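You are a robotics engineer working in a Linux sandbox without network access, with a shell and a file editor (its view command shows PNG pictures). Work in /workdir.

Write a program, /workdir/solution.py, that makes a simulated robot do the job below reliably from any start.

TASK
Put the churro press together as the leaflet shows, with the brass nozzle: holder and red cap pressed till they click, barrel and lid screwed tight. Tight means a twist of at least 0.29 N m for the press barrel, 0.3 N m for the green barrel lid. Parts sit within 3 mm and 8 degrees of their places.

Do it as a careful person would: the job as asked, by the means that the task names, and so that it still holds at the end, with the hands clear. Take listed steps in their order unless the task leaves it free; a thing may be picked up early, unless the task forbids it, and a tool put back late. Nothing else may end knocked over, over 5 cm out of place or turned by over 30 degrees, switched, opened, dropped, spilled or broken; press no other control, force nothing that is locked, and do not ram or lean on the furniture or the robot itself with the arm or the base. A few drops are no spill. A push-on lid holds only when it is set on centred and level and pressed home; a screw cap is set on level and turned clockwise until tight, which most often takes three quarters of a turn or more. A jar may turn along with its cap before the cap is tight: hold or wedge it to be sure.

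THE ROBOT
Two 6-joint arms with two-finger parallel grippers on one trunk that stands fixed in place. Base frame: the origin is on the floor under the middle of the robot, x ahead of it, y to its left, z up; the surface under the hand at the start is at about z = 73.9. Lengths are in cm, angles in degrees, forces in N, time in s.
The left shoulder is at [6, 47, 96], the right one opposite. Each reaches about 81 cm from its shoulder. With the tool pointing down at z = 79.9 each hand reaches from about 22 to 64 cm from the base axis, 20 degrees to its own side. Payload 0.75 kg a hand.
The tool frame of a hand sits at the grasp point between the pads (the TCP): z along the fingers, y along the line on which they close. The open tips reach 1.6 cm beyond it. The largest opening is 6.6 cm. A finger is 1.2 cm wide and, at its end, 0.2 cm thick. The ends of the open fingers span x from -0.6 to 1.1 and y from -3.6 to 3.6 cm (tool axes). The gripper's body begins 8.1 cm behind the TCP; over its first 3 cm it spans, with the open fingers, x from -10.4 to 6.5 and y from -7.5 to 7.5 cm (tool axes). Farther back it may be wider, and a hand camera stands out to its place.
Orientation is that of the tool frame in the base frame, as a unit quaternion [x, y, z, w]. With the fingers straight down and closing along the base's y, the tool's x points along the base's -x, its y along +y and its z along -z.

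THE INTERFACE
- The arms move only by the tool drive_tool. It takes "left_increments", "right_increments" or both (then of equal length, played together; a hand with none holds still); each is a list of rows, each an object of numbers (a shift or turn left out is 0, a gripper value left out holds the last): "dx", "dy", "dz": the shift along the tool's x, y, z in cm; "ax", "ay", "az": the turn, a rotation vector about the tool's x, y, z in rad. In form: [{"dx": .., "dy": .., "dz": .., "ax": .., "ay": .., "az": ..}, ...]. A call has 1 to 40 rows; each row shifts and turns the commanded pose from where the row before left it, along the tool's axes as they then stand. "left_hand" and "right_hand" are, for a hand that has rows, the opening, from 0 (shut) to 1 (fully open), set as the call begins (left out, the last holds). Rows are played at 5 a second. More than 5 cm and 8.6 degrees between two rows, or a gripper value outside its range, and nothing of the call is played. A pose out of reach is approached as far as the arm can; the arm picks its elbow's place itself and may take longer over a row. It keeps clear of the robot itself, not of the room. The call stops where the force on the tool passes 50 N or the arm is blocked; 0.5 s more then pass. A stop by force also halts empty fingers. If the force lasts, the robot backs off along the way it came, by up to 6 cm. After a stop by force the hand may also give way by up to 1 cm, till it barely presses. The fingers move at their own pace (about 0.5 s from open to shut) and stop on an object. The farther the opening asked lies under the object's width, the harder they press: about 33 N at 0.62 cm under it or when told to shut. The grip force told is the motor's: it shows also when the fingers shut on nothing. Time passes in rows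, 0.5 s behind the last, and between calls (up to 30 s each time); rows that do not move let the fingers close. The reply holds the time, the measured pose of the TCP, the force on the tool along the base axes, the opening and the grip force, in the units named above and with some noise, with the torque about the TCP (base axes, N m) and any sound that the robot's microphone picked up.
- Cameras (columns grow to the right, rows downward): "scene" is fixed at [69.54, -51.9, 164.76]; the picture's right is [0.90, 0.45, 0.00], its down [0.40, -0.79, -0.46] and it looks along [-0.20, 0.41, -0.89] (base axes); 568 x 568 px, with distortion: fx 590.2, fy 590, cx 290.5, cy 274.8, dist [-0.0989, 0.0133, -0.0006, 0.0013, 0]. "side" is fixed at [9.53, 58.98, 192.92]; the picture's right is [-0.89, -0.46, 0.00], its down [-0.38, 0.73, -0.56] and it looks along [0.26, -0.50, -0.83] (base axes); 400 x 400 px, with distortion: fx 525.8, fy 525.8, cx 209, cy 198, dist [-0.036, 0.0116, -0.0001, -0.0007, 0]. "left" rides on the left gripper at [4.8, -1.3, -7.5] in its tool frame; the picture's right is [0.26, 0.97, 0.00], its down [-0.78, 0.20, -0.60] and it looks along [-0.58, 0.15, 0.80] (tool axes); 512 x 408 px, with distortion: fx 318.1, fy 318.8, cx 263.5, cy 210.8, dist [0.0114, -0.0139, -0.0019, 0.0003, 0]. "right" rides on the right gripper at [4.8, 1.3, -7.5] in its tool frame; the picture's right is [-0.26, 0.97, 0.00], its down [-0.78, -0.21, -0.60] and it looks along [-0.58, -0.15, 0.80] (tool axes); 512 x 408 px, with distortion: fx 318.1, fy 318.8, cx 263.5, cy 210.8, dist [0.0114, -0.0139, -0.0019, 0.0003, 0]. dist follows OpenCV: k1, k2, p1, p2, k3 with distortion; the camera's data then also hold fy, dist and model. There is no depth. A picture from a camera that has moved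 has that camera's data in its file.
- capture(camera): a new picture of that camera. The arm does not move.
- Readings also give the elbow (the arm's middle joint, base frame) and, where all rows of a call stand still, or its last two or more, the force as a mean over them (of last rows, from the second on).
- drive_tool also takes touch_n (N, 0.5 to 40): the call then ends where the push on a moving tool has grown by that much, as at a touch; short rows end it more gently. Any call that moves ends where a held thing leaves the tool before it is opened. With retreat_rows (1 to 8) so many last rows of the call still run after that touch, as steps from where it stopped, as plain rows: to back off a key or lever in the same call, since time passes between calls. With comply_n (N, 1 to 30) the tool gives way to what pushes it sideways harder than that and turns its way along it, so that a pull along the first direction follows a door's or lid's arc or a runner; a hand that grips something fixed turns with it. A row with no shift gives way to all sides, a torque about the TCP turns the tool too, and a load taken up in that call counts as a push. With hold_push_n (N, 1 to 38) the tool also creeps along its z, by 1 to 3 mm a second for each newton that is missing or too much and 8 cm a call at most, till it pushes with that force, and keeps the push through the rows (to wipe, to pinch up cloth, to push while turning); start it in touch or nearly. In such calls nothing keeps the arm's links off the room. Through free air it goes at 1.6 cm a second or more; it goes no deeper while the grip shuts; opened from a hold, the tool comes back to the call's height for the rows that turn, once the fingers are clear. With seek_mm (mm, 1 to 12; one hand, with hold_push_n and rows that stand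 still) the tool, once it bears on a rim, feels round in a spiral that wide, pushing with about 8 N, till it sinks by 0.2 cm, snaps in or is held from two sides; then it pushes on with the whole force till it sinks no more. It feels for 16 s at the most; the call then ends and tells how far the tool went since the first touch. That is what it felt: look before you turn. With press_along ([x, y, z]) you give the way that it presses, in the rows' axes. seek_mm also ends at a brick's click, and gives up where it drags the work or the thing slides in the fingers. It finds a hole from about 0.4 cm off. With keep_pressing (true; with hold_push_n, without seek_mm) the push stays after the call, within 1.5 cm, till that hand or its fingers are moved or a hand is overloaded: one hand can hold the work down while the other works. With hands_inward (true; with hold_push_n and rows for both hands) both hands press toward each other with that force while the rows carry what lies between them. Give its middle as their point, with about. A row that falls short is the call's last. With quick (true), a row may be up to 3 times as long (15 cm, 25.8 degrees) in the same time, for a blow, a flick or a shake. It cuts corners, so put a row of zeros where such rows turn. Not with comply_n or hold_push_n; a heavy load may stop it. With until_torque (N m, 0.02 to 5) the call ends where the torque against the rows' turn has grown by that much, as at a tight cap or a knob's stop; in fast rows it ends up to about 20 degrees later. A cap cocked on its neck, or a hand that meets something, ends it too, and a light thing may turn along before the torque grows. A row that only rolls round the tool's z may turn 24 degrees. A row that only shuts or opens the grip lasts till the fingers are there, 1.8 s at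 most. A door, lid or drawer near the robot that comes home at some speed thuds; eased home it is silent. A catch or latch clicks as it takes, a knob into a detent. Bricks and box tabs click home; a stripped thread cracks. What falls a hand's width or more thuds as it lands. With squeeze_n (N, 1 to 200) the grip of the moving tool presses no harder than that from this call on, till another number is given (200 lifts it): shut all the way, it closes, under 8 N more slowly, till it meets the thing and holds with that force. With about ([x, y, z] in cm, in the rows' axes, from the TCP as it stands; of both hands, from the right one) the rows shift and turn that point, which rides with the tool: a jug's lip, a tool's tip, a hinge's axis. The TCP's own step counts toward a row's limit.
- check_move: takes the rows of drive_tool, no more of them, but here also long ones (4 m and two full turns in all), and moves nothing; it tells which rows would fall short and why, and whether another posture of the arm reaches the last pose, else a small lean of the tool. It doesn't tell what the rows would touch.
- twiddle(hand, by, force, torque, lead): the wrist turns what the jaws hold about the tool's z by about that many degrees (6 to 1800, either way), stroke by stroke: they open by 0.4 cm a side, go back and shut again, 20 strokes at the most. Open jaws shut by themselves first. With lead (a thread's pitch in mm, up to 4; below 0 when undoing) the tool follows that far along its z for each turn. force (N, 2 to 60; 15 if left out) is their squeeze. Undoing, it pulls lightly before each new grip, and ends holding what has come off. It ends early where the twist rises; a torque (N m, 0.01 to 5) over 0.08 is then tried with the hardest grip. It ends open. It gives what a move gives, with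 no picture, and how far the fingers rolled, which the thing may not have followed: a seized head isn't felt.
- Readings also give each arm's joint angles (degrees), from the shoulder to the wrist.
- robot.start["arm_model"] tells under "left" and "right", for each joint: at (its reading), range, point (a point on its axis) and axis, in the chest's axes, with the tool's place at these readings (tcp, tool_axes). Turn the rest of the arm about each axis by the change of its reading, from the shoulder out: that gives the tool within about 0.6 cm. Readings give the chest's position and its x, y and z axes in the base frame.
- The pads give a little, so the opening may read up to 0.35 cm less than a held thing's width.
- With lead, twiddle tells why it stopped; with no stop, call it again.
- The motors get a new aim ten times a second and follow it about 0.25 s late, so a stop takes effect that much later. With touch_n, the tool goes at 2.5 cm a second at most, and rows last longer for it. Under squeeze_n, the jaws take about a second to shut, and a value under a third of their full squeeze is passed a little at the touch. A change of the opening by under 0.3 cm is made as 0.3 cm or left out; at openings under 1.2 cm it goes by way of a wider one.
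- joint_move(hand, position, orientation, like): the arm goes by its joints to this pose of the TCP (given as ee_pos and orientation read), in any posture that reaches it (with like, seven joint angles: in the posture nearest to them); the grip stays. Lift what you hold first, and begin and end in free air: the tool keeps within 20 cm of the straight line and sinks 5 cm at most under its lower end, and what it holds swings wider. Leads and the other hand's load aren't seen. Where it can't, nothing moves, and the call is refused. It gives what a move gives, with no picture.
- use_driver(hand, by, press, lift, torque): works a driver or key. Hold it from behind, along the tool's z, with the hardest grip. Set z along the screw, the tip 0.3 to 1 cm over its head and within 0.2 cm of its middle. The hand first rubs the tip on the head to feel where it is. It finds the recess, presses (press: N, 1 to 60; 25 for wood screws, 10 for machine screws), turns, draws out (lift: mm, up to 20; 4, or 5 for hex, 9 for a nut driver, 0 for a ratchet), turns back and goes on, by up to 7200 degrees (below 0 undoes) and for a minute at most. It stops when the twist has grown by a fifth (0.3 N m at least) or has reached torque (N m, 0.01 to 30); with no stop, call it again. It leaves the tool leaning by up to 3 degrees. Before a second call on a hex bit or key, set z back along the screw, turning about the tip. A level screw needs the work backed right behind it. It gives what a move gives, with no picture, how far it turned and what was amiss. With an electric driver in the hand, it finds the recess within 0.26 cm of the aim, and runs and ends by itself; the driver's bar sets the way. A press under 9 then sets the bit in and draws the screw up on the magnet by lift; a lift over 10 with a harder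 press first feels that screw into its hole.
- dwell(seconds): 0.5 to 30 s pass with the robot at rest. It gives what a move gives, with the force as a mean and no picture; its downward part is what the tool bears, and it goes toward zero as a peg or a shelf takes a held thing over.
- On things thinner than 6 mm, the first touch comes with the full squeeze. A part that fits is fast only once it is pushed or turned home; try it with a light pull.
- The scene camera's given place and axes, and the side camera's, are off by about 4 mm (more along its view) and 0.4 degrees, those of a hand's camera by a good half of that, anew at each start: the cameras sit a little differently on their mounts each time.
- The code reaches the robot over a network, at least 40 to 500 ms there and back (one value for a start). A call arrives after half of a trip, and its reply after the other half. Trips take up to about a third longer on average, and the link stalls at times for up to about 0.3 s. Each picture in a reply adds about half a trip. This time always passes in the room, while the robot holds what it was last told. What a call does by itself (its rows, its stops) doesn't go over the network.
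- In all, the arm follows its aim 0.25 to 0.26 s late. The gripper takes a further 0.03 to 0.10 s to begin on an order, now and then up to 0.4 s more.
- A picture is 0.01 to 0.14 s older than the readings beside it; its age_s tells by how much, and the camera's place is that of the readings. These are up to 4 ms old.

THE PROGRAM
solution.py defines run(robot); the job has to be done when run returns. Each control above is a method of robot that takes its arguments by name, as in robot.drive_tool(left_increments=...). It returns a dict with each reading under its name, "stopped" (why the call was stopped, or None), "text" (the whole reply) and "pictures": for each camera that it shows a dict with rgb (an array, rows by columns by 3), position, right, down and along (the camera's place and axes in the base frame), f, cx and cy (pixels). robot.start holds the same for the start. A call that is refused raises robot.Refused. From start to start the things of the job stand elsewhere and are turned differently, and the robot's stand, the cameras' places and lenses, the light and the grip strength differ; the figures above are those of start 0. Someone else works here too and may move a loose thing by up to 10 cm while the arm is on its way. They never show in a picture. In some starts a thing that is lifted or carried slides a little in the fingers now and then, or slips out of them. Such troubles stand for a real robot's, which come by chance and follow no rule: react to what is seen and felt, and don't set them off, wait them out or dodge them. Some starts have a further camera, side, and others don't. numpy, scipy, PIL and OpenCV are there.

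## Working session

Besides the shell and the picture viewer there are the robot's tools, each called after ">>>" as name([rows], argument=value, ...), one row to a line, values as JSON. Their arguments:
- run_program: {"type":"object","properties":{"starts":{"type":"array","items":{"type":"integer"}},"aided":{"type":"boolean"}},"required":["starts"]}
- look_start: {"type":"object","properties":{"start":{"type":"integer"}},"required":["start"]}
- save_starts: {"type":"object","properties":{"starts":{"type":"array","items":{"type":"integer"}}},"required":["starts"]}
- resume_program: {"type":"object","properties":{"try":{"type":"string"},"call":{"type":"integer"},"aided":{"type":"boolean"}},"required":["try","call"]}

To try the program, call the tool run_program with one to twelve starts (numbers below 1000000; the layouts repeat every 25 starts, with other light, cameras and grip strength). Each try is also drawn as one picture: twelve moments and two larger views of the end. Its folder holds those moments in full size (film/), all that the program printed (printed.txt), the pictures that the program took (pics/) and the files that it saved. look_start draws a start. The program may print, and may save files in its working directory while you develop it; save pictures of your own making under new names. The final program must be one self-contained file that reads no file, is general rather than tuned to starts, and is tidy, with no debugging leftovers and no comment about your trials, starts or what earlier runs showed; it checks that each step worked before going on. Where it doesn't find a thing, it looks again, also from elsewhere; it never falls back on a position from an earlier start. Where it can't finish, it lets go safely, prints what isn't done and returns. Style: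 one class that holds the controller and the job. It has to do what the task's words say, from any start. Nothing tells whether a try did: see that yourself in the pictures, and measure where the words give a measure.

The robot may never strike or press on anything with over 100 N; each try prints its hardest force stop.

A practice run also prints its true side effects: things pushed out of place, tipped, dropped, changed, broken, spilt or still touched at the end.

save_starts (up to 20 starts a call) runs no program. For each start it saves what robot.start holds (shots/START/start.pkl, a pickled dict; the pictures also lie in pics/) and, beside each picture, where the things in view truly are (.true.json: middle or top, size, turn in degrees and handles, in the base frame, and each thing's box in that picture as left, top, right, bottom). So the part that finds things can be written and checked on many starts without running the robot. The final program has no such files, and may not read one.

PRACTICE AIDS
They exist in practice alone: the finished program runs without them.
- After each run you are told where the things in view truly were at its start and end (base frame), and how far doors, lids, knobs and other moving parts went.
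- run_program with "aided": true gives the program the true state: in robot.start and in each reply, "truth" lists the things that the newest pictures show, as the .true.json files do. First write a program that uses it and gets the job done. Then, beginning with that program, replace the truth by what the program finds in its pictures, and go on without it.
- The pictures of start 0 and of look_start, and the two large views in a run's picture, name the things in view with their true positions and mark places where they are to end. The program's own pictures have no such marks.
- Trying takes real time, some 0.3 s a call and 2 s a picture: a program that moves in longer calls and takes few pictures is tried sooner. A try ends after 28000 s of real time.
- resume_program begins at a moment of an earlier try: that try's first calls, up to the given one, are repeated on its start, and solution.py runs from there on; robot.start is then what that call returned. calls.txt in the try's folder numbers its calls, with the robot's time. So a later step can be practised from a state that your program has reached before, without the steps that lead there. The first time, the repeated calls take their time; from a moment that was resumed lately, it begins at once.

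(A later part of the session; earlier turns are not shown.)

```bash
cd /workdir && cat src/12_shapes.py src/14_parts.py src/20_arm.py
```

```text
# ---------------------------------------------------------------------- shapes

def solid(profile, hidden=(), centre=(0, 0), half=(0, 0)):
    """A profile of (radius, height) points, counter-clockwise, swept round a rectangle or, by default, an axis.

    The hidden points close the profile, but aren't looked for in pictures. The solid holds a raster of the
    distance to its surface, and pieces of edge: their places, directions, two faces' normals, and sharpness.
    """
    outline = np.array(list(profile) + list(hidden), float)
    low, high = np.array([0, outline[:, 1].min()]) - 1, outline.max(0) + 1
    filled = np.zeros(np.ceil((high - low) / 0.02).astype(int)[::-1], np.uint8)
    mirrored = np.where((outline == 0) & [True, False], -1, outline)
    cv2.fillPoly(filled, [np.round((mirrored - low) / 0.02).astype(np.int32)], 1)
    raster = 0.02 * (cv2.distanceTransform(1 - filled, cv2.DIST_L2, 5) - cv2.distanceTransform(filled, cv2.DIST_L2, 5))

    pitch = max(0.22, 0.03 * np.hypot(*half))
    steps = int(np.ceil(outline[:, 0].max() * np.pi / 2 / pitch))
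    sides = unit(np.roll(outline, -1, 0) - outline) @ [[0, -1], [1, 0]]
    rows = []

    def piece(base, angle, point, direction, one, two):
        place = np.r_[centre + base, point[1]] + point[0] * heading(angle)
        rows.append(np.r_[place, direction, one, two, one @ two < 0.85])

    def normal(side, angle):
        return sides[side, 0] * heading(angle) + sides[side, 1] * Z

    corners = np.array([(1, 1), (-1, 1), (-1, -1), (1, -1)]) * half
    for quarter, i in itertools.product(range(4), range(len(profile))):
        start, corner, before = quarter * np.pi / 2, corners[quarter], corners[quarter - 1]
        straight, bent = int(np.linalg.norm(corner - before) / pitch), round(outline[i, 0] * np.pi / 2 / pitch)
        stations = [(before + (corner - before) * (k + 0.5) / straight, start) for k in range(straight)]
        stations += [(corner, start + np.pi / 2 * (k + 0.5) / bent) for k in range(bent)]
        for base, angle in stations if outline[i, 0] > 0 else ():
            piece(base, angle, outline[i], heading(angle + np.pi / 2), normal(i - 1, angle), normal(i, angle))
        if i + 1 < len(profile) and sides[i, 0] > 0.3:
            run, facet = outline[i + 1] - outline[i], np.pi / 2 / steps
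            count = round(np.linalg.norm(run) / pitch)
            for k, j in itertools.product(range(steps), range(count)):
                angle = start + (k + 0.5) * facet
                piece(corner, angle, outline[i] + run * (j + 0.5) / count, unit(run[0] * heading(angle) + run[1] * Z),
                      normal(i, angle - facet / 2), normal(i, angle + facet / 2))
    return SimpleNamespace(centre=np.array(centre, float), half=np.array(half, float), low=low, high=high,
                           raster=raster, edges=np.array(rows).reshape(-1, 13))


def box(x, y, z, seen=True):
    """A box between the given bounds."""
    upper, lower = [(0.1, z[0]), (0.1, z[1])], [(0, z[1]), (0, z[0])]
    return solid(*((upper, lower) if seen else ((), upper + lower)), centre=(np.mean(x), np.mean(y)),
                 half=(np.ptp(x) / 2 - 0.1, np.ptp(y) / 2 - 0.1))


def distance_to(solids, points):
    """The signed distance of points from the solids, in their frame."""
    distance = np.full(points.shape[:-1], np.inf)
    for s in solids:
        flat = np.maximum(np.abs(points[..., :2] - s.centre) - s.half, 0)
        radius, height = np.hypot(flat[..., 0], flat[..., 1]), points[..., 2]
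        r, z = np.minimum(radius, s.high[0] - 0.04), np.clip(height, s.low[1], s.high[1] - 0.04)
        near = s.raster[((z - s.low[1]) / 0.02 + 0.5).astype(int), ((r - s.low[0]) / 0.02 + 0.5).astype(int)]
        beyond = np.hypot(radius - r, height - z)
        distance = np.minimum(distance, near + np.where(beyond > 0, np.hypot(beyond + 0.7, 0.7) - 0.99, 0))
    return distance


def shape(*solids, colour=None, turns=1, lying=None):
    """A thing made of solids. Its colour is log(R/G), log(B/G); turns tells how many headings of it look different
    in a search; lying is the tilt, in degrees, at which it lies on its side."""
    edges = np.vstack([s.edges[distance_to([o for o in solids if o is not s], s.edges[:, :3]) > -0.05] for s in solids])
    inside = edges[:, :3] - 0.2 * unit(edges[:, 6:9] + edges[:, 9:12])
    middle = (edges[:, :3].min(0) + edges[:, :3].max(0)) / 2
    return SimpleNamespace(solids=solids, edges=edges, spots=few(inside, 24), middle=middle, colour=colour, turns=turns,
                           lying=lying, height=2 * middle[2], size=np.linalg.norm(edges[:, :3] - middle, axis=1).max())


def few(rows, count):
    """At most so many of the rows, picked evenly."""
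    return rows if len(rows) <= count else rows[(np.arange(count) * 0.618034 % 1 * len(rows)).astype(int)]


def grid(*spans):
    return np.stack(np.meshgrid(*spans, indexing="ij"), -1).reshape(-1, len(spans))


def press_parts():
    """The things on the table. Each frame lies in the thing's underside, the stand's on the axis of its ring."""
    red, green, blue, steel = (0.95, -0.4), (-0.3, -0.3), (-0.22, 0.12), (0.07, -0.17)
    nozzle = solid([(0.8, 0), (1.1, 1), (1.1, 3.85), (1.8, 3.85), (1.8, 4.7), (1.2, 4.7)], [(1.2, 4.3), (0, 4.3), (0, 0)])

    def tray(length):
        return solid([(1, 0), (1, 1.2)], [(0.5, 1.2), (0.5, TRAY_FLOOR), (0, TRAY_FLOOR), (0, 0)], half=(10, length / 2 - 1))

    return dict(
        stand=shape(
            solid([(1.7, 0.4), (1.7, 1.45), (1.5, 1.62)], [(0, 1.62), (0, 0.4)], (1.02, 0), (6.8, 5.3)),
            solid([(3.73, 6.65), (3.73, 8.7), (2.48, 8.7), (2.48, 6.65)]),
            box((-6.2, 4.6), (4.58, 5.3), (1.6, 2.35)), box((-6.2, 4.6), (-5.3, -4.58), (1.6, 2.35)),
            box((4.1, 4.6), (-4.7, 4.7), (1.6, 2.35)),
            box((5.2, 8.3), (-1.8, 1.8), (1.5, 7.8), seen=False), box((3.3, 6), (-1.6, 1.6), (6.6, 7.8), seen=False),
            colour=green, turns=48),
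        left_tray=shape(tray(27), box((-6, 8), (-9.5, -3.5), (0.5, 4.6)), colour=blue, turns=72),
        right_tray=shape(tray(29), colour=blue, turns=72),
        pan=shape(
            solid([(0.8, 0.05), (0.8, 1.5), (0.62, 1.5)], [(0.62, 0.2), (0, 0.2), (0, 0)], (0, 0), (4.2, 3.7)),
            box((-8.6, -5.15), (-1, 1), (0.35, 2.72)), colour=steel, turns=40),
        barrel=shape(
            solid([(2.5, 0), (2.83, 0), (2.83, 2.3), (2.45, 2.7), (2.45, 11.5), (2.15, 11.5)], [(2.15, 2.3), (2.5, 2.3)]),
            colour=steel, lying=92.5),
        lid=shape(
            solid([(2.5, 0), (2.87, 0), (2.87, 1.4), (2.6, 1.7), (1.1, 1.7), (1.1, 2.1), (0.67, 2.1)], [(0.67, 1.3), (2.5, 1.3)]),
            colour=green),
        disc=shape(solid([(2.55, 0), (2.8, 0.3), (2.8, 1.2), (2.4, 1.55), (0.45, 1.6)], [(0.45, 0)]), colour=(0.3, -0.25)),
        seal=shape(solid([(2.35, 0), (2.35, 0.9), (1.9, 0.9), (1.9, 0)]), colour=red),
        cap=shape(solid([(1.1, 0), (1.1, 1.0), (0.9, 1.4), (0.5, 1.6)], [(0, 1.6), (0, 1), (0.4, 1), (0.4, 0)]),
                  colour=red, lying=90),
        holder=shape(
            solid([(2.4, 0), (2.4, 3.4), (1.35, 3.4), (1.2, 3.25)], [(1.2, 0)]),
            box((-0.5, 0.5), (2.3, 3.6), (0.9, 1.7)), box((-0.5, 0.5), (-3.6, -2.3), (0.9, 1.7)),
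            colour=steel, turns=24, lying=90),
        plunger=shape(
            solid([(2.05, 0), (2.05, 1.3), (0.9, 1.3), (0.6, 1.8), (0.6, 11.3), (0.4, 11.3), (0.4, 13.7)], [(0, 13.7), (0, 0)]),
            colour=steel, lying=97.6),
        nozzle=shape(nozzle, colour=(0.3, -0.75), lying=76),
        steel_nozzle=shape(nozzle, colour=steel),
        leaflet=shape(box((-0.3, 12), (-25, 25), (-5, 29))),
        platform=shape(box((-20, 17.5), (-60, 60), (0, 8.5))))


def finger_corners(opening):
    """The corners of the two fingers' hulls in the tool's frame."""
    corners = np.array([(x, y, 1.6) for x in (-0.1, 1.1) for y in (0, 0.25)]
                       + [(x, y, -5.3) for x in (-3.4, 2.6) for y in (0.4, 2.4)]) + opening / 2 * Y
    return corners, corners * [1, -1, 1]


def hand_balls(hand, opening):
    """Rows of x, y, z and radius, in the tool's frame, that cover the fingers, the palm, the camera and the wrist."""
    fingers = np.array([(1 - s) * ((1 - t) * c[i] + t * c[i + 2]) + s * ((1 - t) * c[i + 4] + t * c[i + 6])
                        for c in finger_corners(opening) for i in (0, 1)
                        for s in np.linspace(0, 1, 8) ** 1.5 for t in (0, 0.5, 1)])
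    return np.vstack([np.c_[fingers, np.zeros(len(fingers))],
                      grid([-2.2, 1.4], np.array([-1, 1]) * (opening / 2 + 1.4), [-6.7], [1.3]),
                      grid([-2.5, 0, 2.5], np.linspace(-6.5, 6.5, 7), [-9.2], [1.2]),
                      grid([-9, -7, -5], [-2, 0, 2], [-9.6, -12], [1.5]),
                      grid([0], [0], [-14, -17, -20], [4.5]), [[4.8, -1.3 * SIDE[hand], -8.3, 2.8]]])


class ChurroPress:
    """The controller of both arms, the sight, and the job."""

    def __init__(self, robot):
        self.robot, self.state = robot, robot.start
        self.shoulder = {h: np.array(robot.start["arm_model"][h]["point"][1]) + 96 * Z for h in HANDS}
        self.error = {h: np.zeros(len(ERROR_SPREAD)) for h in HANDS}
        self.aim = {h: self.reading(h) for h in HANDS}
        self.lag = {h: np.stack([np.zeros(6), FRICTION_BAND], 1) for h in HANDS}
        self.lag_doubt = {h: np.tile(np.diag([0.5 * DEG, 0.12 * DEG]) ** 2, (6, 1, 1)) for h in HANDS}
        self.table, self.clicks = 74.0, 0
        self.views, self.matches = [], []
        self.parts, self.things, self.held = press_parts(), {}, {h: None for h in HANDS}
        self.start_job()

    # ------------------------------------------------------------------ kinematics

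    def links(self, hand, q):
        """The tool's pose, and each joint's axis and a point on it."""
        turn, point, axes, points = np.eye(3), self.shoulder[hand], [], []
        reaches = (0 * Z, UPPER_ARM, 0 * Z, FOREARM * Z, 0 * Z, WRIST_TO_TCP * Z)
        for angle, axis, reach in zip(q, (Z, Y, Y, Z, Y, Z), reaches):
            axes.append(turn @ axis)
            points.append(point)
            turn = turn @ rotation(axis * angle)
            point = point + turn @ reach
        return frame(point, turn), np.array(axes), np.array(points)

    def forward(self, hand, q):
        return self.links(hand, q)[0]

    def solve(self, hand, pose, near):
        """Joint angles for a pose, unwrapped to lie next to the given ones; an overstretched elbow is straight."""
        x, y, z = pose[:3, 3] - WRIST_TO_TCP * pose[:3, 2] - self.shoulder[hand]
        upper, crook = np.linalg.norm(UPPER_ARM), np.arctan2(UPPER_ARM[0], UPPER_ARM[2])
        bend = np.arccos(np.clip((x * x + y * y + z * z - upper ** 2 - FOREARM ** 2) / (2 * upper * FOREARM), -1, 1))
        waist = np.arctan2(y, x)
        pitch = np.arctan2(np.hypot(x, y), z) - np.arctan2(FOREARM * np.sin(bend), upper + FOREARM * np.cos(bend))
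        rest = rotation(-Y * (pitch + bend)) @ rotation(-Z * waist) @ pose[:3, :3]
        wrist = np.array([np.arctan2(rest[1, 2], rest[0, 2]), np.arccos(np.clip(rest[2, 2], -1, 1)),
                          np.arctan2(rest[2, 1], -rest[2, 0])])
        if abs(wrap(wrist[0] - near[3])) > np.pi / 2:
            wrist = wrist * [1, -1, 1] + [np.pi, 0, np.pi]
        return near + wrap(np.r_[waist, pitch - crook, bend + crook, wrist] - near)

    def joints(self, hand):
        mirror = -SIDE[hand]
        return np.array(self.state[hand + "_joint angles"])[[0, 1, 3, 4, 5, 6]] * DEG * [mirror, 1, 1, mirror, 1, mirror]

    def reading(self, hand):
        return frame(self.state[hand + "_ee_pos"], Rotation.from_quat(self.state[hand + "_orientation"]).as_matrix())

    def correction(self, hand, q, error=None):
        """The transform that takes the tool's pose as the motors tell it to its true pose."""
        error = self.error[hand] if error is None else error
        pose, axes, points = self.links(hand, q)
        masses = ((0.8, 0.3 * points[1] + 0.7 * points[2]), (0.9, (points[2] + points[4]) / 2),
                  (1.0, points[4] + 8 * pose[:3, 2]))
        sag = np.zeros(6)
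        for joint, link in ((1, 0), (2, 1), (3, 2), (4, 2)):
            lever = sum(mass * (place - points[joint]) for mass, place in masses[link:])
            sag[joint] = error[17 + link] * 0.098 * (lever[0] * axes[joint][1] - lever[1] * axes[joint][0])
        lean = rotation([error[15], error[16], 0])
        mount = frame(points[0] - lean @ points[0] + error[12:15], lean)
        return mount @ self.forward(hand, q + error[:6] + sag) @ inverse(pose)

    def tool(self, hand):
        """The tool's true pose."""
        return self.correction(hand, self.joints(hand)) @ self.reading(hand)

    def motor_angles(self, hand, pose, near):
        """The joint readings at which the tool truly has this pose."""
        q = self.solve(hand, pose, near + self.error[hand][:6]) - self.error[hand][:6]
        return self.solve(hand, inverse(self.correction(hand, q)) @ pose, q)

    @staticmethod
    def joint_margin(q):
        """How far the joints are from their limits and from a straight wrist."""
        return min(np.min(q - JOINT_LOW), np.min(JOINT_HIGH - q), q[4] - 8 * DEG)

    def posture(self, hand, pose):
        """Joint angles for a pose, with the wrist bent the usual way."""
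        q = self.solve(hand, pose, np.zeros(6))
        q = q if q[4] > 0 else wrap(q * [1, 1, 1, 1, -1, 1] + [0, 0, 0, np.pi, 0, np.pi])
        return q - self.error[hand][:6]

    def reaches(self, hand, pose, margin=0.0):
        return self.joint_margin(self.posture(hand, pose)) > margin

    # ------------------------------------------------------------------ motion

    def call(self, name, **arguments):
        reply = getattr(self.robot, name)(**arguments)
        if "left_ee_pos" in reply:
            self.state = reply
        self.clicks += sum("snap" in line or "click" in line for line in reply["text"].splitlines() if line.startswith("heard"))
        return reply

    def drive(self, hand, aims, **options):
        """Plays one row for each commanded pose, in calls of 40 rows. A stop is a setback."""
        for first in range(0, len(aims), 40):
            rows = []
            for aim in aims[first:first + 40]:
                step = inverse(self.aim[hand]) @ aim
                values = np.r_[step[:3, 3], rotation_vector(step[:3, :3])].round(6).tolist()
                rows.append(dict(zip(("dx", "dy", "dz", "ax", "ay", "az"), values)))
                self.aim[hand] = aim
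            stopped = self.call("drive_tool", **{hand + "_increments": rows}, **options)["stopped"]
            if stopped:
                self.aim[hand] = self.reading(hand)
                self.lag_doubt[hand][:, 0, 0] += (0.7 * DEG) ** 2
                raise Setback(f"the {hand} arm {stopped}")

    def line(self, hand, goal, speed, start=None):
        """Joint angles along a straight way to the goal, rolling the way round that the wrist allows."""
        start, near = (self.tool(hand), self.joints(hand)) if start is None else (start, self.posture(hand, start))
        lean = rotation_vector(turn_onto(start[:3, 2], goal[:3, 2]))
        roll = rotation_vector((rotation(lean) @ start[:3, :3]).T @ goal[:3, :3])[2]
        shift = goal[:3, 3] - start[:3, 3]
        for spin in (roll, roll - np.copysign(2 * np.pi, roll)):
            count = max(np.linalg.norm(shift) / (0.2 * speed), np.hypot(np.linalg.norm(lean), spin) / (7 * DEG), 1)
            path = [near]
            for s in np.linspace(0, 1, int(np.ceil(count)) + 1)[1:]:
                axes = rotation(lean * s) @ start[:3, :3] @ rotation(Z * spin * s)
                path.append(self.motor_angles(hand, frame(start[:3, 3] + shift * s, axes), path[-1]))
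            if min(self.joint_margin(q) for q in path[1:]) > min(-2.5 * DEG, self.joint_margin(near) - DEG):
                return path[1:]
        raise Setback(f"the {hand} arm can't reach {goal[:3, 3].round(1)}")

    def follow(self, hand, path, free=True):
        """Follows joint angles, each motor leading its joint by as much as the friction holds it back.

        A move through free air also teaches how much that is."""
        begin = self.solve(hand, self.reading(hand), self.joints(hand))
        lead = self.solve(hand, self.aim[hand], begin) - begin
        (bias, band), way, mark, aims = self.lag[hand].T, np.zeros(6), begin, []
        for q in path:
            moved = np.abs(q - mark) > np.array([0.04, 0.04, 0.06, 0.12, 0.1, 0.25]) * DEG
            way, mark = np.where(moved, np.sign(q - mark), way), np.where(moved, q, mark)
            lead = np.where(way == 0, np.clip(lead, bias - 0.7 * band, bias + 0.7 * band), bias + way * band)
            if not aims and len(path) > 1:
                aims.append(self.forward(hand, begin + lead))
            aims.append(self.forward(hand, q + lead))
        self.drive(hand, self.in_rows(self.aim[hand], aims))
        if free:
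            self.learn_lag(hand, begin, way)

    def strive(self, hand, *poses, push=0.0):
        """Aims the motors at these poses, and as much farther as makes the tool push down with about so many N.

        The arm acts like a spring where something holds it off them."""
        q, aims = self.joints(hand), []
        for pose in poses:
            q = self.motor_angles(hand, pose, q)
            tool, axes, points = self.links(hand, q)
            torques = -0.01 * push * np.cross(axes, tool[:3, 3] - points)[:, 2]
            aims.append(self.forward(hand, q + self.lag[hand][:, 0] + torques / STIFFNESS))
        self.drive(hand, self.in_rows(self.aim[hand], aims))

    @staticmethod
    def in_rows(start, aims):
        """The same poses, with more between them where a step would be too long for one row."""
        poses = []
        for aim in aims:
            shift, turn = aim[:3, 3] - start[:3, 3], rotation_vector(start[:3, :3].T @ aim[:3, :3])
            count = int(max(np.linalg.norm(shift) / 4.9, np.linalg.norm(turn) / (8.5 * DEG))) + 1
            poses += [frame(start[:3, 3] + shift * s, start[:3, :3] @ rotation(turn * s))
                      for s in np.arange(1, count + 1) / count]
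            start = aim
        return poses

    def learn_lag(self, hand, begin, way):
        """A Kalman filter for each joint's sag and friction, fed with how far it came to rest off its motor's aim."""
        q = self.solve(hand, self.reading(hand), self.joints(hand))
        lead, lag, doubt = self.solve(hand, self.aim[hand], q) - q, self.lag[hand], self.lag_doubt[hand]
        doubt[:, 0, 0] += (0.05 * DEG) ** 2 + (0.02 * np.linalg.norm(q - begin)) ** 2
        doubt[:, 1, 1] += (0.02 * DEG) ** 2
        for j in np.flatnonzero(way):
            row = np.array([1, way[j]])
            miss = lead[j] - row @ lag[j]
            gain = doubt[j] @ row / (row @ doubt[j] @ row + (0.06 * DEG) ** 2)
            lag[j] += gain * miss
            doubt[j] -= np.outer(gain, row @ doubt[j])
        lag[:, 1] = np.clip(lag[:, 1], 0.4 * FRICTION_BAND, 1.8 * FRICTION_BAND)

    def move(self, hand, *goals, speed=20.0, free=True):
        """Goes through the poses in straight lines and eases into the last."""
        path, start = [], None
        for goal in goals:
            path += self.line(hand, goal, speed, start)
            start = goal
        if speed > 4 and len(path) > 1:
            path[-1:] = [path[-1] + (path[-2] - path[-1]) * rest for rest in (0.35, 0.08, 0)]
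        self.follow(hand, path, free)

    def miss(self, hand, goal, point=(0, 0, 0)):
        """Where a point in the tool's frame should be, less where it is."""
        return carry(goal, point) - carry(self.tool(hand), point)

    def settle(self, hand, goal, within=0.07, point=(0, 0, 0), along=Z, tries=7):
        """Corrects the pose till the point is in place: closely across the given direction, loosely along it."""
        for _ in range(tries):
            miss = self.miss(hand, goal, point)
            turn = np.linalg.norm(rotation_vector(self.tool(hand)[:3, :3].T @ goal[:3, :3]))
            if np.linalg.norm(miss - 0.6 * along * (miss @ along)) < within and turn < max(0.6, 8 * within) * DEG:
                break
            self.move(hand, goal, speed=1.5)

    def advance(self, hand, goal, step=1.2):
        """Goes to the goal in short steps, and halts where something holds the tool up. Tells how far it fell short."""
        way = self.miss(hand, goal)
        for rest in np.linspace(1, 0, int(np.linalg.norm(way) / step) + 2)[1:]:
            self.move(hand, shifted(goal, -rest * way), speed=2, free=False)
            if self.miss(hand, shifted(goal, -rest * way)) @ unit(way) > 0.5:
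                break
        return self.miss(hand, goal) @ unit(way)

    def grip(self, hand, opening, squeeze=200, wait=3):
        """Sets the opening, in cm, and tells the opening that is reached."""
        self.drive(hand, [self.aim[hand]] * wait, squeeze_n=squeeze,
                   **{hand + "_hand": float(np.clip(opening / FULL_OPENING, 0, 1))})
        return self.opening(hand)

    def opening(self, hand):
        return self.state[hand + "_gripper_width"]

    def park(self, hand):
        now = self.tool(hand)
        rest = frame([27, 36 * SIDE[hand], self.table + 30], tool_axes(-25 * DEG * SIDE[hand]))
        if np.linalg.norm(now[:3, 3] - rest[:3, 3]) > 3:
            self.travel(hand, rest)
```

```bash
cd /workdir && cat src/30_calib.py src/40_fit.py src/45_find.py
```

```text
    # ------------------------------------------------------------------ pictures and calibration

    def look(self, hand):
        """A picture of a hand's camera, without its lens's distortion, with the arm's readings."""
        picture = self.call("capture", camera=hand)["pictures"][hand]
        axes = Rotation.from_matrix(np.c_[picture["right"], picture["down"], picture["along"]]).as_matrix()
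        lens = np.array([[picture["f"], 0, picture["cx"]], [0, picture["fy"], picture["cy"]], [0, 0, 1]])
        rgb = np.asarray(picture["rgb"])
        maps = cv2.initUndistortRectifyMap(lens, np.array(picture["dist"], float), None, lens, rgb.shape[1::-1], cv2.CV_32F)
        view = SimpleNamespace(
            hand=hand, rgb=cv2.remap(rgb, *maps, cv2.INTER_CUBIC, borderMode=cv2.BORDER_REPLICATE), lens=lens,
            q=self.joints(hand), opening=self.opening(hand), read_tool=self.reading(hand),
            read_camera=frame(picture["position"], axes))
        view.camera, view.tool = self.true_poses(view)
        self.develop(view)
        return view

    def true_poses(self, view, error=None):
        error = self.error[view.hand] if error is None else error
        tool = self.correction(view.hand, view.q, error) @ view.read_tool
        mount = inverse(view.read_tool) @ view.read_camera
        return tool @ frame(mount[:3, 3] + error[6:9], rotation(error[9:12]) @ mount[:3, :3]), tool

    @staticmethod
    def project(view, points):
        """Pixels of points; those behind the camera land far outside the picture."""
        local = (points - view.camera[:3, 3]) @ (view.camera[:3, :3] @ view.lens.T)
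        return np.where(local[..., 2:] > 0.5, local[..., :2] / np.maximum(local[..., 2:], 0.5), -1e4)

    @staticmethod
    def rays(view, pixels):
        """Directions of pixels in the camera's own frame."""
        return unit(np.c_[pixels, np.ones(len(pixels))] @ np.linalg.inv(view.lens).T)

    def add_to_calibration(self, view):
        """Matches the view's features with those of the views before it."""
        grey = cv2.cvtColor(view.rgb, cv2.COLOR_RGB2GRAY)
        lit = cv2.erode((cv2.blur(grey, (9, 9)) > 40).astype(np.uint8), np.ones((5, 5)))
        points, marks = cv2.SIFT_create(1200, contrastThreshold=0.012).detectAndCompute(grey, lit)
        if len(points) < 20:
            return
        view.marks = np.sqrt(marks / marks.sum(1, keepdims=True)).astype(np.float32)
        view.rays = self.rays(view, np.array([p.pt for p in points]) - 0.25)
        for index, other in enumerate(self.views):
            likeness, rows = view.marks @ other.marks.T, np.arange(len(view.marks))
            best = likeness.argmax(1)
            first, mutual = likeness[rows, best], likeness.argmax(0)[best] == rows
            likeness[rows, best] = 0
            pairs = np.flatnonzero(mutual & (1 - first < 0.6 * (1 - likeness.max(1))))
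            if len(pairs) < 10 or np.linalg.norm(view.camera[:3, 3] - other.camera[:3, 3]) < 2:
                continue
            a, b = view.rays[pairs], other.rays[best[pairs]]
            keep = cv2.findEssentialMat(a[:, :2] / a[:, 2:], b[:, :2] / b[:, 2:], np.eye(3), cv2.RANSAC, 0.99, 0.005)[1]
            if keep is not None and keep.sum() >= 10:
                keep = keep.ravel() > 0
                self.matches.append(np.c_[np.tile([len(self.views), index], (keep.sum(), 1)), a[keep], b[keep]])
        self.views.append(view)

    def calibrate(self):
        """Finds each arm's errors such that matched rays meet, and the table's height from where they meet."""
        if len(self.matches) < 12:
            raise Setback("the pictures share too few features to calibrate the arms")
        matches = np.vstack(self.matches)
        one, two = matches[:, :2].T.astype(int)
        arm = np.array([HANDS.index(view.hand) for view in self.views])
        errors, size = np.array([self.error[h] for h in HANDS]), len(ERROR_SPREAD)

        def cameras(values):
            return np.array([self.true_poses(view, values[a])[0] for view, a in zip(self.views, arm)])

        def misses(poses):
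            u = np.einsum("nij,nj->ni", poses[one, :3, :3], matches[:, 2:5])
            v = np.einsum("nij,nj->ni", poses[two, :3, :3], matches[:, 5:8])
            base = poses[two, :3, 3] - poses[one, :3, 3]
            a, b, across = np.cross(base, u), np.cross(v, base), np.cross(u, v)
            pixels = 318 * (a * v).sum(1) / np.sqrt((a * a).sum(1) + (b * b).sum(1))
            points = poses[one, :3, 3] - u * ((b * across).sum(1) / ((across * across).sum(1) + 1e-9))[:, None]
            return pixels, points, np.linalg.norm(across, axis=1)

        for step, scale in enumerate((20, 10, 5, 2.5, 1.2, 0.7, 0.5, 0.5, 0.5, 0.5, 0.5)):
            poses = cameras(errors)
            pixels, points, parallax = misses(poses)
            if step in (0, 3, 6):
                slopes, rises = np.zeros((2, len(pixels), 2, size))
                for k in range(size):
                    nudged = cameras(errors + 0.01 * ERROR_SPREAD * (np.arange(size) == k))
                    for a in (0, 1):
                        changed = misses(np.where((arm == a)[:, None, None], nudged, poses))
                        slopes[:, a, k], rises[:, a, k] = 100 * (changed[0] - pixels), 100 * (changed[1] - points)[:, 2]
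                slopes, rises = slopes.reshape(len(pixels), -1), rises.reshape(len(pixels), -1)
            weight = 1 / (1 + (pixels / scale) ** 2) / (2 * scale) ** 2
            normal = slopes.T @ (slopes * weight[:, None]) + np.eye(2 * size)
            gradient = slopes.T @ (weight * pixels) + (errors / ERROR_SPREAD).ravel()
            if step >= 7:
                sound = (np.abs(pixels) < 0.7) & (parallax > 0.2)
                self.table = self.lowest_level(points[sound, 2])
                level = sound & (np.abs(points[:, 2] - self.table) < 0.25)
                rise, height = rises[level] - rises[level].mean(0), points[level, 2] - points[level, 2].mean()
                normal, gradient = normal + rise.T @ rise / 0.3 ** 2, gradient + rise.T @ height / 0.3 ** 2
            errors = errors - np.linalg.solve(normal, gradient).reshape(2, size) * ERROR_SPREAD
        if np.median(np.abs(pixels)) > 0.6:
            raise Setback("the calibration of the arms doesn't fit the pictures")
        self.error = dict(zip(HANDS, errors))
        for view in self.views:
            view.camera, view.tool = self.true_poses(view)
        pixels, points, parallax = misses(cameras(errors))
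        self.cloud = points[(np.abs(pixels) < 0.7) & (parallax > 0.2)]
        self.table = self.lowest_level(self.cloud[:, 2])

    @staticmethod
    def lowest_level(heights):
        """The lowest height near the table's at which many points lie."""
        levels = np.arange(71, 77, 0.02)
        count = np.exp(-0.5 * ((heights[:, None] - levels) / 0.08) ** 2).sum(0)
        peaks = np.flatnonzero((count > 0.3 * count.max()) & (count >= np.roll(count, -1)))
        return levels[peaks[0]]

    def viewpoint(self, hand, target, distance, axes):
        """The tool's pose from which the camera has the target in the clear middle of its picture."""
        sight = unit([-0.36, 0.13 * SIDE[hand], 0.92])
        return frame(target - axes @ (np.array([4.8, -1.3 * SIDE[hand], -7.5]) + distance * sight), axes)

    def survey(self):
        """Both hands look the table over from varied postures, which also calibrates them."""
        stations = ((52, 42, 40, 10, 5, 0), (52, 36, 36, 65, -15, 90), (55, 34, 38, -55, 20, -80),
                    (56, 22, 36, 0, 15, -10), (50, 20, 33, -90, 0, 0), (54, 8, 38, -45, 22, -40),
                    (50, 0, 37, -5, 20, -70), (46, 12, 34, 40, 8, 20), (36, 2, 33, -105, 15, -70))
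        for hand in HANDS:
            self.move(hand, shifted(self.tool(hand), Z * max(102 - self.tool(hand)[2, 3], 0)))
            self.park(hand)
        for hand in HANDS:
            for x, y, distance, yaw, lean, toward in stations:
                side = SIDE[hand]
                axes = tool_axes(side * yaw * DEG, lean * DEG, side * toward * DEG)
                self.move(hand, self.viewpoint(hand, np.array([x, side * y, self.table + 2]), distance, axes))
                self.add_to_calibration(self.look(hand))
            self.park(hand)
        self.calibrate()

    # ------------------------------------------------------------------ fitting shapes to pictures

    def develop(self, view):
        """Adds to a view where the fingers leave it clear, its colour gradients as a tensor in units of its grain,
        its edges as blurred waves of their direction, and its chroma."""
        tone = cv2.GaussianBlur(np.sqrt(view.rgb / np.float32(255)), (0, 0), 0.7)
        dx, dy = cv2.Scharr(tone, -1, 1, 0), cv2.Scharr(tone, -1, 0, 1)
        tensor = np.dstack([(dx * dx).sum(2), (dx * dy).sum(2), (dy * dy).sum(2)])
        view.clear = np.zeros(tone.shape[:2], np.uint8)
        view.clear[4:-4, 4:-4] = 1
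        for corners in finger_corners(view.opening):
            hull = cv2.convexHull(self.project(view, carry(view.tool, corners)).astype(np.int32))
            cv2.fillConvexPoly(view.clear, hull, 0)
        grain = np.percentile((tensor[..., 0] + tensor[..., 2])[view.clear > 0], 30)
        view.tensor = tensor = tensor / np.float32(0.05 + 4 * grain)
        cos, sin = tensor[..., 0] - tensor[..., 2], 2 * tensor[..., 1]
        power, angle = np.hypot(cos, sin), np.arctan2(sin, cos) / 2
        pixels, across = np.indices(power.shape)[::-1].transpose(1, 2, 0), np.dstack([np.cos(angle), np.sin(angle)])
        beside = [cv2.remap(power, (pixels + way * across).astype(np.float32), None, cv2.INTER_LINEAR) for way in (1, -1)]
        thin = (power >= np.maximum(*beside)) * view.clear * power / (power + 2)
        waves = [cv2.GaussianBlur(thin * wave(n * angle), (0, 0), 1.8) * 4.5 for n in (2, 4) for wave in (np.cos, np.sin)]
        view.waves = np.dstack(waves) / np.maximum(cv2.GaussianBlur(thin, (0, 0), 1.8) * 4.5, 1)[..., None]
        logs = np.log(cv2.blur(view.rgb, (3, 3)) + np.float32(8))
        view.chroma = logs[..., ::2] - logs[..., 1:2]

    @staticmethod
    def at_pixels(picture, pixels):
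        """The picture's values at the pixels, or zero outside it."""
        pixels = pixels.astype(np.float32)
        return cv2.remap(picture, pixels, None, cv2.INTER_NEAREST) if pixels.ndim == 3 \
            else cv2.remap(picture, pixels[None], None, cv2.INTER_NEAREST)[0]

    @staticmethod
    def outline(part, eye):
        """The pieces of edge that stand out when a part is seen from this place in its frame."""
        sight = eye - part.edges[:, :3]
        one, two = (sight * part.edges[:, 6:9]).sum(1) > 0, (sight * part.edges[:, 9:12]).sum(1) > 0
        return part.edges[(one != two) | (one & (part.edges[:, 12] > 0))]

    def hidden(self, points, eye, scene):
        """Which points the things of the scene, pairs of a name and a pose, hide from the eye."""
        hidden = np.zeros(len(points), bool)
        for name, pose in scene:
            local, solids = carry(inverse(pose), points), self.parts[name].solids
            way, gone, left = unit(carry(inverse(pose), eye) - local), np.full(len(points), 0.15), np.flatnonzero(~hidden)
            while len(left):
                gap = distance_to(solids, local[left] + way[left] * gone[left, None])
                hidden[left[gap < -0.04]] = True
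                gone[left] += np.maximum(gap, 0.15)
                left = left[(gap >= -0.04) & (gone[left] < np.minimum(np.linalg.norm(eye - points[left], axis=1), 25))]
        return hidden

    def evidence(self, name, pose, view, scene, reach):
        """For each piece of edge in sight: the picture's edges across it, within reach in pixels, how far it moves
        across when the part is shifted or turned about its middle, and how much it counts."""
        part, eye = self.parts[name], view.camera[:3, 3]
        edges = self.outline(part, carry(inverse(pose), eye))
        points, tangents = carry(pose, edges[:, :3]), edges[:, 3:6] @ pose[:3, :3].T
        seen = self.at_pixels(view.clear, self.project(view, points)) > 0
        seen[seen] = ~self.hidden(points[seen], eye, [(name, pose), *scene])
        if seen.sum() < 8:
            return None
        points, pixels = points[seen], self.project(view, points[seen])
        along = (self.project(view, points + 0.01 * tangents[seen]) - pixels) * 100
        across = unit(along) @ [[0, 1], [-1, 0]]
        shift = np.stack([((self.project(view, points + 0.01 * axis) - pixels) * across).sum(1) * 100 for axis in (X, Y, Z)], 1)
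        spots = pixels[:, None] + across[:, None] * np.arange(-reach, reach + 0.1, 0.5)[:, None]
        tensor = cv2.remap(view.tensor, spots.astype(np.float32), None, cv2.INTER_CUBIC)
        u, v = across[:, :1], across[:, 1:]
        power = np.maximum(tensor[..., 0] * u * u + 2 * tensor[..., 1] * u * v + tensor[..., 2] * v * v, 0)
        peak = (power > np.roll(power, 1, 1)) & (power >= np.roll(power, -1, 1)) & (self.at_pixels(view.clear, spots) > 0)
        aligned = np.clip(power / (np.abs(tensor[..., 0] + tensor[..., 2]) + 1e-6), 0, 1) ** 8
        return SimpleNamespace(
            pixels=pixels, peaks=(peak * aligned * power / (power + 1))[:, 1:-1],
            slopes=np.c_[shift, np.cross(points - carry(pose, part.middle), shift)],
            weight=np.linalg.norm(along, axis=1) / np.linalg.norm(shift, axis=1))

    def fit(self, name, pose, views, doubt, scene=(), axes=np.eye(3)):
        """Fits a part's edges to the views. Its pose is known within doubt: three shifts and three turns, in these axes.

        The result tells the pose, the share of the edges that the pictures bear out, and how many were in sight."""
        middle, moved, spread = self.parts[name].middle, np.zeros(6), np.kron(np.eye(2), axes) / np.maximum(doubt, 1e-5)
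        prior = spread @ spread.T
        for blurs in ((2.0, 1.5, 1.2), (1.2, 1.0, 0.8), (0.8, 0.7, 0.7)):
            reach = int(4 * blurs[0]) + 1
            found = [e for e in (self.evidence(name, pose, view, scene, reach) for view in views) if e]
            if not found:
                return SimpleNamespace(pose=pose, score=0.0, count=0)
            peaks, slopes, weight = (np.concatenate([getattr(e, key) for e in found]) for key in ("peaks", "slopes", "weight"))
            offsets, step = np.arange(-reach, reach + 0.1, 0.5)[1:-1], np.zeros(6)
            for blur in np.repeat(blurs, 3):
                pull = peaks * np.exp(-0.5 * ((offsets - (slopes @ step)[:, None]) / blur) ** 2)
                support = pull.sum(1)
                trust = weight * support / (support + 0.15) / (2 * blur) ** 2
                normal = slopes.T @ (slopes * trust[:, None]) + prior
                step = np.linalg.solve(normal, slopes.T @ (trust * (pull @ offsets) / (support + 1e-9)) - prior @ moved)
            centre, turn = carry(pose, middle), rotation(step[3:])
            pose, moved = frame(centre + step[:3] - turn @ centre, turn) @ pose, moved + step
        borne_out = (peaks * np.exp(-0.5 * ((offsets - (slopes @ step)[:, None]) / 1.2) ** 2)).max(1)
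        return SimpleNamespace(pose=pose, score=borne_out @ weight / weight.sum(), count=len(weight))

    def match(self, name, pose, shifts, views, scene=None, pieces=90):
        """How well a part's edges, and how well its colour, agree with the views at each of these shifts from the pose."""
        part, sums = self.parts[name], np.zeros((4, len(shifts)))
        for view in views:
            eye, basis = view.camera[:3, 3], (view.camera[:3, :3] @ view.lens.T).astype(np.float32)
            spots = carry(pose, part.spots)
            if not self.at_pixels(view.clear, self.project(view, spots + few(shifts, 5)[:, None])).any():
                continue
            edges = few(self.outline(part, carry(inverse(pose), eye)), pieces)
            if scene is not None:
                edges = edges[~self.hidden(carry(pose, edges[:, :3]), eye, [(name, pose), *scene])]
            points, tangents = carry(pose, edges[:, :3]), edges[:, 3:6] @ pose[:3, :3].T
            along = self.project(view, points + 0.01 * tangents) - self.project(view, points)
            angle = np.arctan2(along[:, 0], -along[:, 1])
            local = (np.vstack([spots, points]) - eye).astype(np.float32) @ basis + (shifts.astype(np.float32) @ basis)[:, None]
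            pixels = local[..., :2] / np.maximum(local[..., 2:], 0.5)
            clear, count = self.at_pixels(view.clear, pixels), len(spots)
            off = self.at_pixels(view.chroma, pixels[:, :count]) - np.float32(part.colour)
            sums[2] += (clear[:, :count] / (1 + (off[..., 0] / 0.25) ** 4 + (off[..., 1] / 0.35) ** 4)).sum(1)
            sums[3] += clear[:, :count].sum(1)
            if len(points):
                waves = np.stack([wave(n * angle) for n in (2, 4) for wave in (np.cos, np.sin)], 1).astype(np.float32)
                sums[0] += self.at_pixels(view.waves, pixels[:, count:]).reshape(len(shifts), -1) @ waves.ravel() / 2
                sums[1] += clear[:, count:].sum(1)
        return sums[0] / (sums[1] + 0.5 * pieces), sums[2] / (sums[3] + 6)

    # ------------------------------------------------------------------ finding things

    def resting(self, name, tilt):
        """A part's poses at each heading when it rests, so tilted, with its middle over the origin."""
        part, poses = self.parts[name], []
        count = part.turns if tilt in (0, 180) else 32
        for yaw in np.arange(count) * 2 * np.pi / count:
            axes = rotation(Z * yaw) @ rotation(Y * tilt * DEG)
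            poses.append(frame(-(axes @ part.middle) * [1, 1, 0] - Z * (part.edges[:, :3] @ axes[2]).min(), axes))
        return poses

    def home_in(self, name, pose, views, span, doubt, scene=(), turns=(0,), axes=np.eye(3)):
        """Searches within a span along each of the axes, and at these turns about the vertical, then fits the part."""
        centre = carry(pose, self.parts[name].middle)
        pitch = min((np.linalg.norm(view.camera[:3, 3] - centre) for view in views), default=40) / 150
        shifts = grid(*[np.linspace(-s, s, 2 * min(round(s / pitch), 45) + 1) for s in span]) @ axes.T
        best = []
        for turn in turns:
            turned = frame(centre - rotation(Z * turn) @ centre, rotation(Z * turn)) @ pose
            edges, colour = self.match(name, turned, shifts, views, scene, pieces=150)
            merit = edges * (0.3 + colour)
            best.append((merit.max(), shifted(turned, shifts[merit.argmax()])))
        found = self.fit(name, max(best, key=lambda pair: pair[0])[1], views, doubt, scene, axes)
        found.edges, found.colour = (value[0] for value in self.match(name, found.pose, np.zeros((1, 3)), views, scene))
        found.merit = found.edges * (0.3 + found.colour)
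        return found

    def crowds(self, name, pose):
        """Whether the part would lie deep in another thing there."""
        spots = carry(pose, self.parts[name].spots)
        return any(np.mean(distance_to(self.parts[other].solids, carry(inverse(place), spots)) < 0.15) > 0.3
                   for other, place in self.things.items() if other != name and "tray" not in other + name)

    def search(self, name, views, tilt, low, high):
        """The best fit of a part, resting at this tilt, anywhere between two corners of the table."""
        part, poses, tiles, hits, fits = self.parts[name], self.resting(name, tilt), [], [], []
        pitch, height = (1.0, 0.0) if part.size > 10 else (0.5, 0.75 * TRAY_FLOOR)
        tile = grid(*[np.arange(-7.5, 8) * pitch] * 2, [0])
        rough = poses[:1] if part.size < 5 and tilt in (0, 180) else poses
        for centre in grid(*[np.arange(a, b, 16 * pitch) + 8 * pitch for a, b in zip(low, high)], [self.table + height]):
            near = self.best_views(views, centre + tile, 5)
            tint = max(self.match(name, shifted(pose, centre), tile[::3], near, pieces=1)[1].max() for pose in rough[::9])
            tiles.append((tint, centre, near))
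        for tint, centre, near in tiles:
            for pose in rough if tint > 0.6 * max(tile[0] for tile in tiles) else ():
                edges, colour = self.match(name, shifted(pose, centre), tile, near, pieces=60)
                merit = edges * (0.3 + colour)
                hits.append((merit.max(), shifted(pose, centre + tile[merit.argmax()])))
        hits = [hit for hit in sorted(hits, key=lambda hit: -hit[0])[:60] if not self.crowds(name, hit[1])]
        turns = np.linspace(-np.pi, np.pi, 2 * len(poses) // len(rough) + 1) / len(rough) if len(poses) > 1 else (0,)
        doubt = [0.3, 0.3, 0.3, *[0.03 if tilt else 0.005] * 2, 0.05 * (len(poses) > 1)]
        least = 0.5 * hits[0][0] if hits else 0
        while hits and len(fits) < 6 and hits[0][0] >= least:
            pose = hits[0][1]
            near = self.best_views(views, carry(pose, part.spots), 8)
            fits.append(self.home_in(name, pose, near, (pitch, pitch, height), doubt, turns=turns))
            hits = [hit for hit in hits if np.linalg.norm(carry(hit[1], part.spots) - carry(pose, part.spots), axis=1).max() > 3]
        return max(fits, key=lambda found: found.merit, default=None)

    def best_views(self, views, points, count):
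        """The views that show most of these points, and from nearest."""
        worth = [self.at_pixels(view.clear, self.project(view, points)).mean()
                 / np.linalg.norm(view.camera[:3, 3] - points.mean(0)) for view in views]
        return [views[i] for i in np.argsort(worth)[::-1][:count] if worth[i] > 0]

    def find_leaflet(self):
        """The leaflet is the steep plane that holds most of the features high over the table."""
        points = self.cloud - self.table * Z
        points = points[(points[:, 2] > 3) & (points[:, 2] < 28) & (points[:, 0] > 58) & (points[:, 0] < 90)]
        basis, dice = np.c_[np.ones(len(points)), points[:, 1:]], np.random.default_rng(0)
        trios = [dice.choice(len(points), 3, replace=False) for _ in range(200 if len(points) > 3 else 0)]
        on_plane = max((np.abs(basis @ np.linalg.lstsq(basis[trio], points[trio, 0], rcond=None)[0] - points[:, 0]) < 0.3
                        for trio in trios), key=np.sum, default=np.zeros(1))
        if on_plane.sum() < 15:
            raise Setback("the leaflet isn't to be seen")
        x, slant, lean = np.linalg.lstsq(basis[on_plane], points[on_plane, 0], rcond=None)[0]
        y = np.percentile(points[on_plane, 1], (1, 99)).mean()
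        axes = rotation(-Z * np.arctan(slant)) @ rotation(Y * np.arctan(lean))
        self.things["leaflet"] = frame([x + slant * y, y, self.table], axes)

    def scene(self, name, pose):
        """The things, resting or held, that may hide a part at this pose."""
        loads = [(load.name, self.tool(hand) @ load.pose) for hand, load in self.held.items() if load]
        return [(other, place) for other, place in [*self.things.items(), *loads] if other != name and self.parts[other].colour
                and np.linalg.norm((carry(place, self.parts[other].middle) - pose[:3, 3])[:2]) < self.parts[other].size + 12]

    def sight(self, name, views, span=1.0, turns=(0,)):
        """Updates the pose of a thing from views of its place. Tells whether it is still there."""
        part, pose = self.parts[name], self.things[name]
        tilt = 0.04 if name == "nozzle" or abs(pose[2, 2]) < 0.7 else 0.004
        doubt = [0.5, 0.5, 0.15, tilt, tilt, 0.05 * (part.turns > 1 or abs(pose[2, 2]) < 0.7)]
        found = self.home_in(name, pose, views, (span, span, 0), doubt, self.scene(name, pose), turns)
        self.p('sight', name, found.score, found.edges, found.colour, (found.pose - pose)[:3, 3], found.pose[:3, 2])
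        if found.merit > 0.18:
            self.things[name] = found.pose
        return found.merit > 0.18
```

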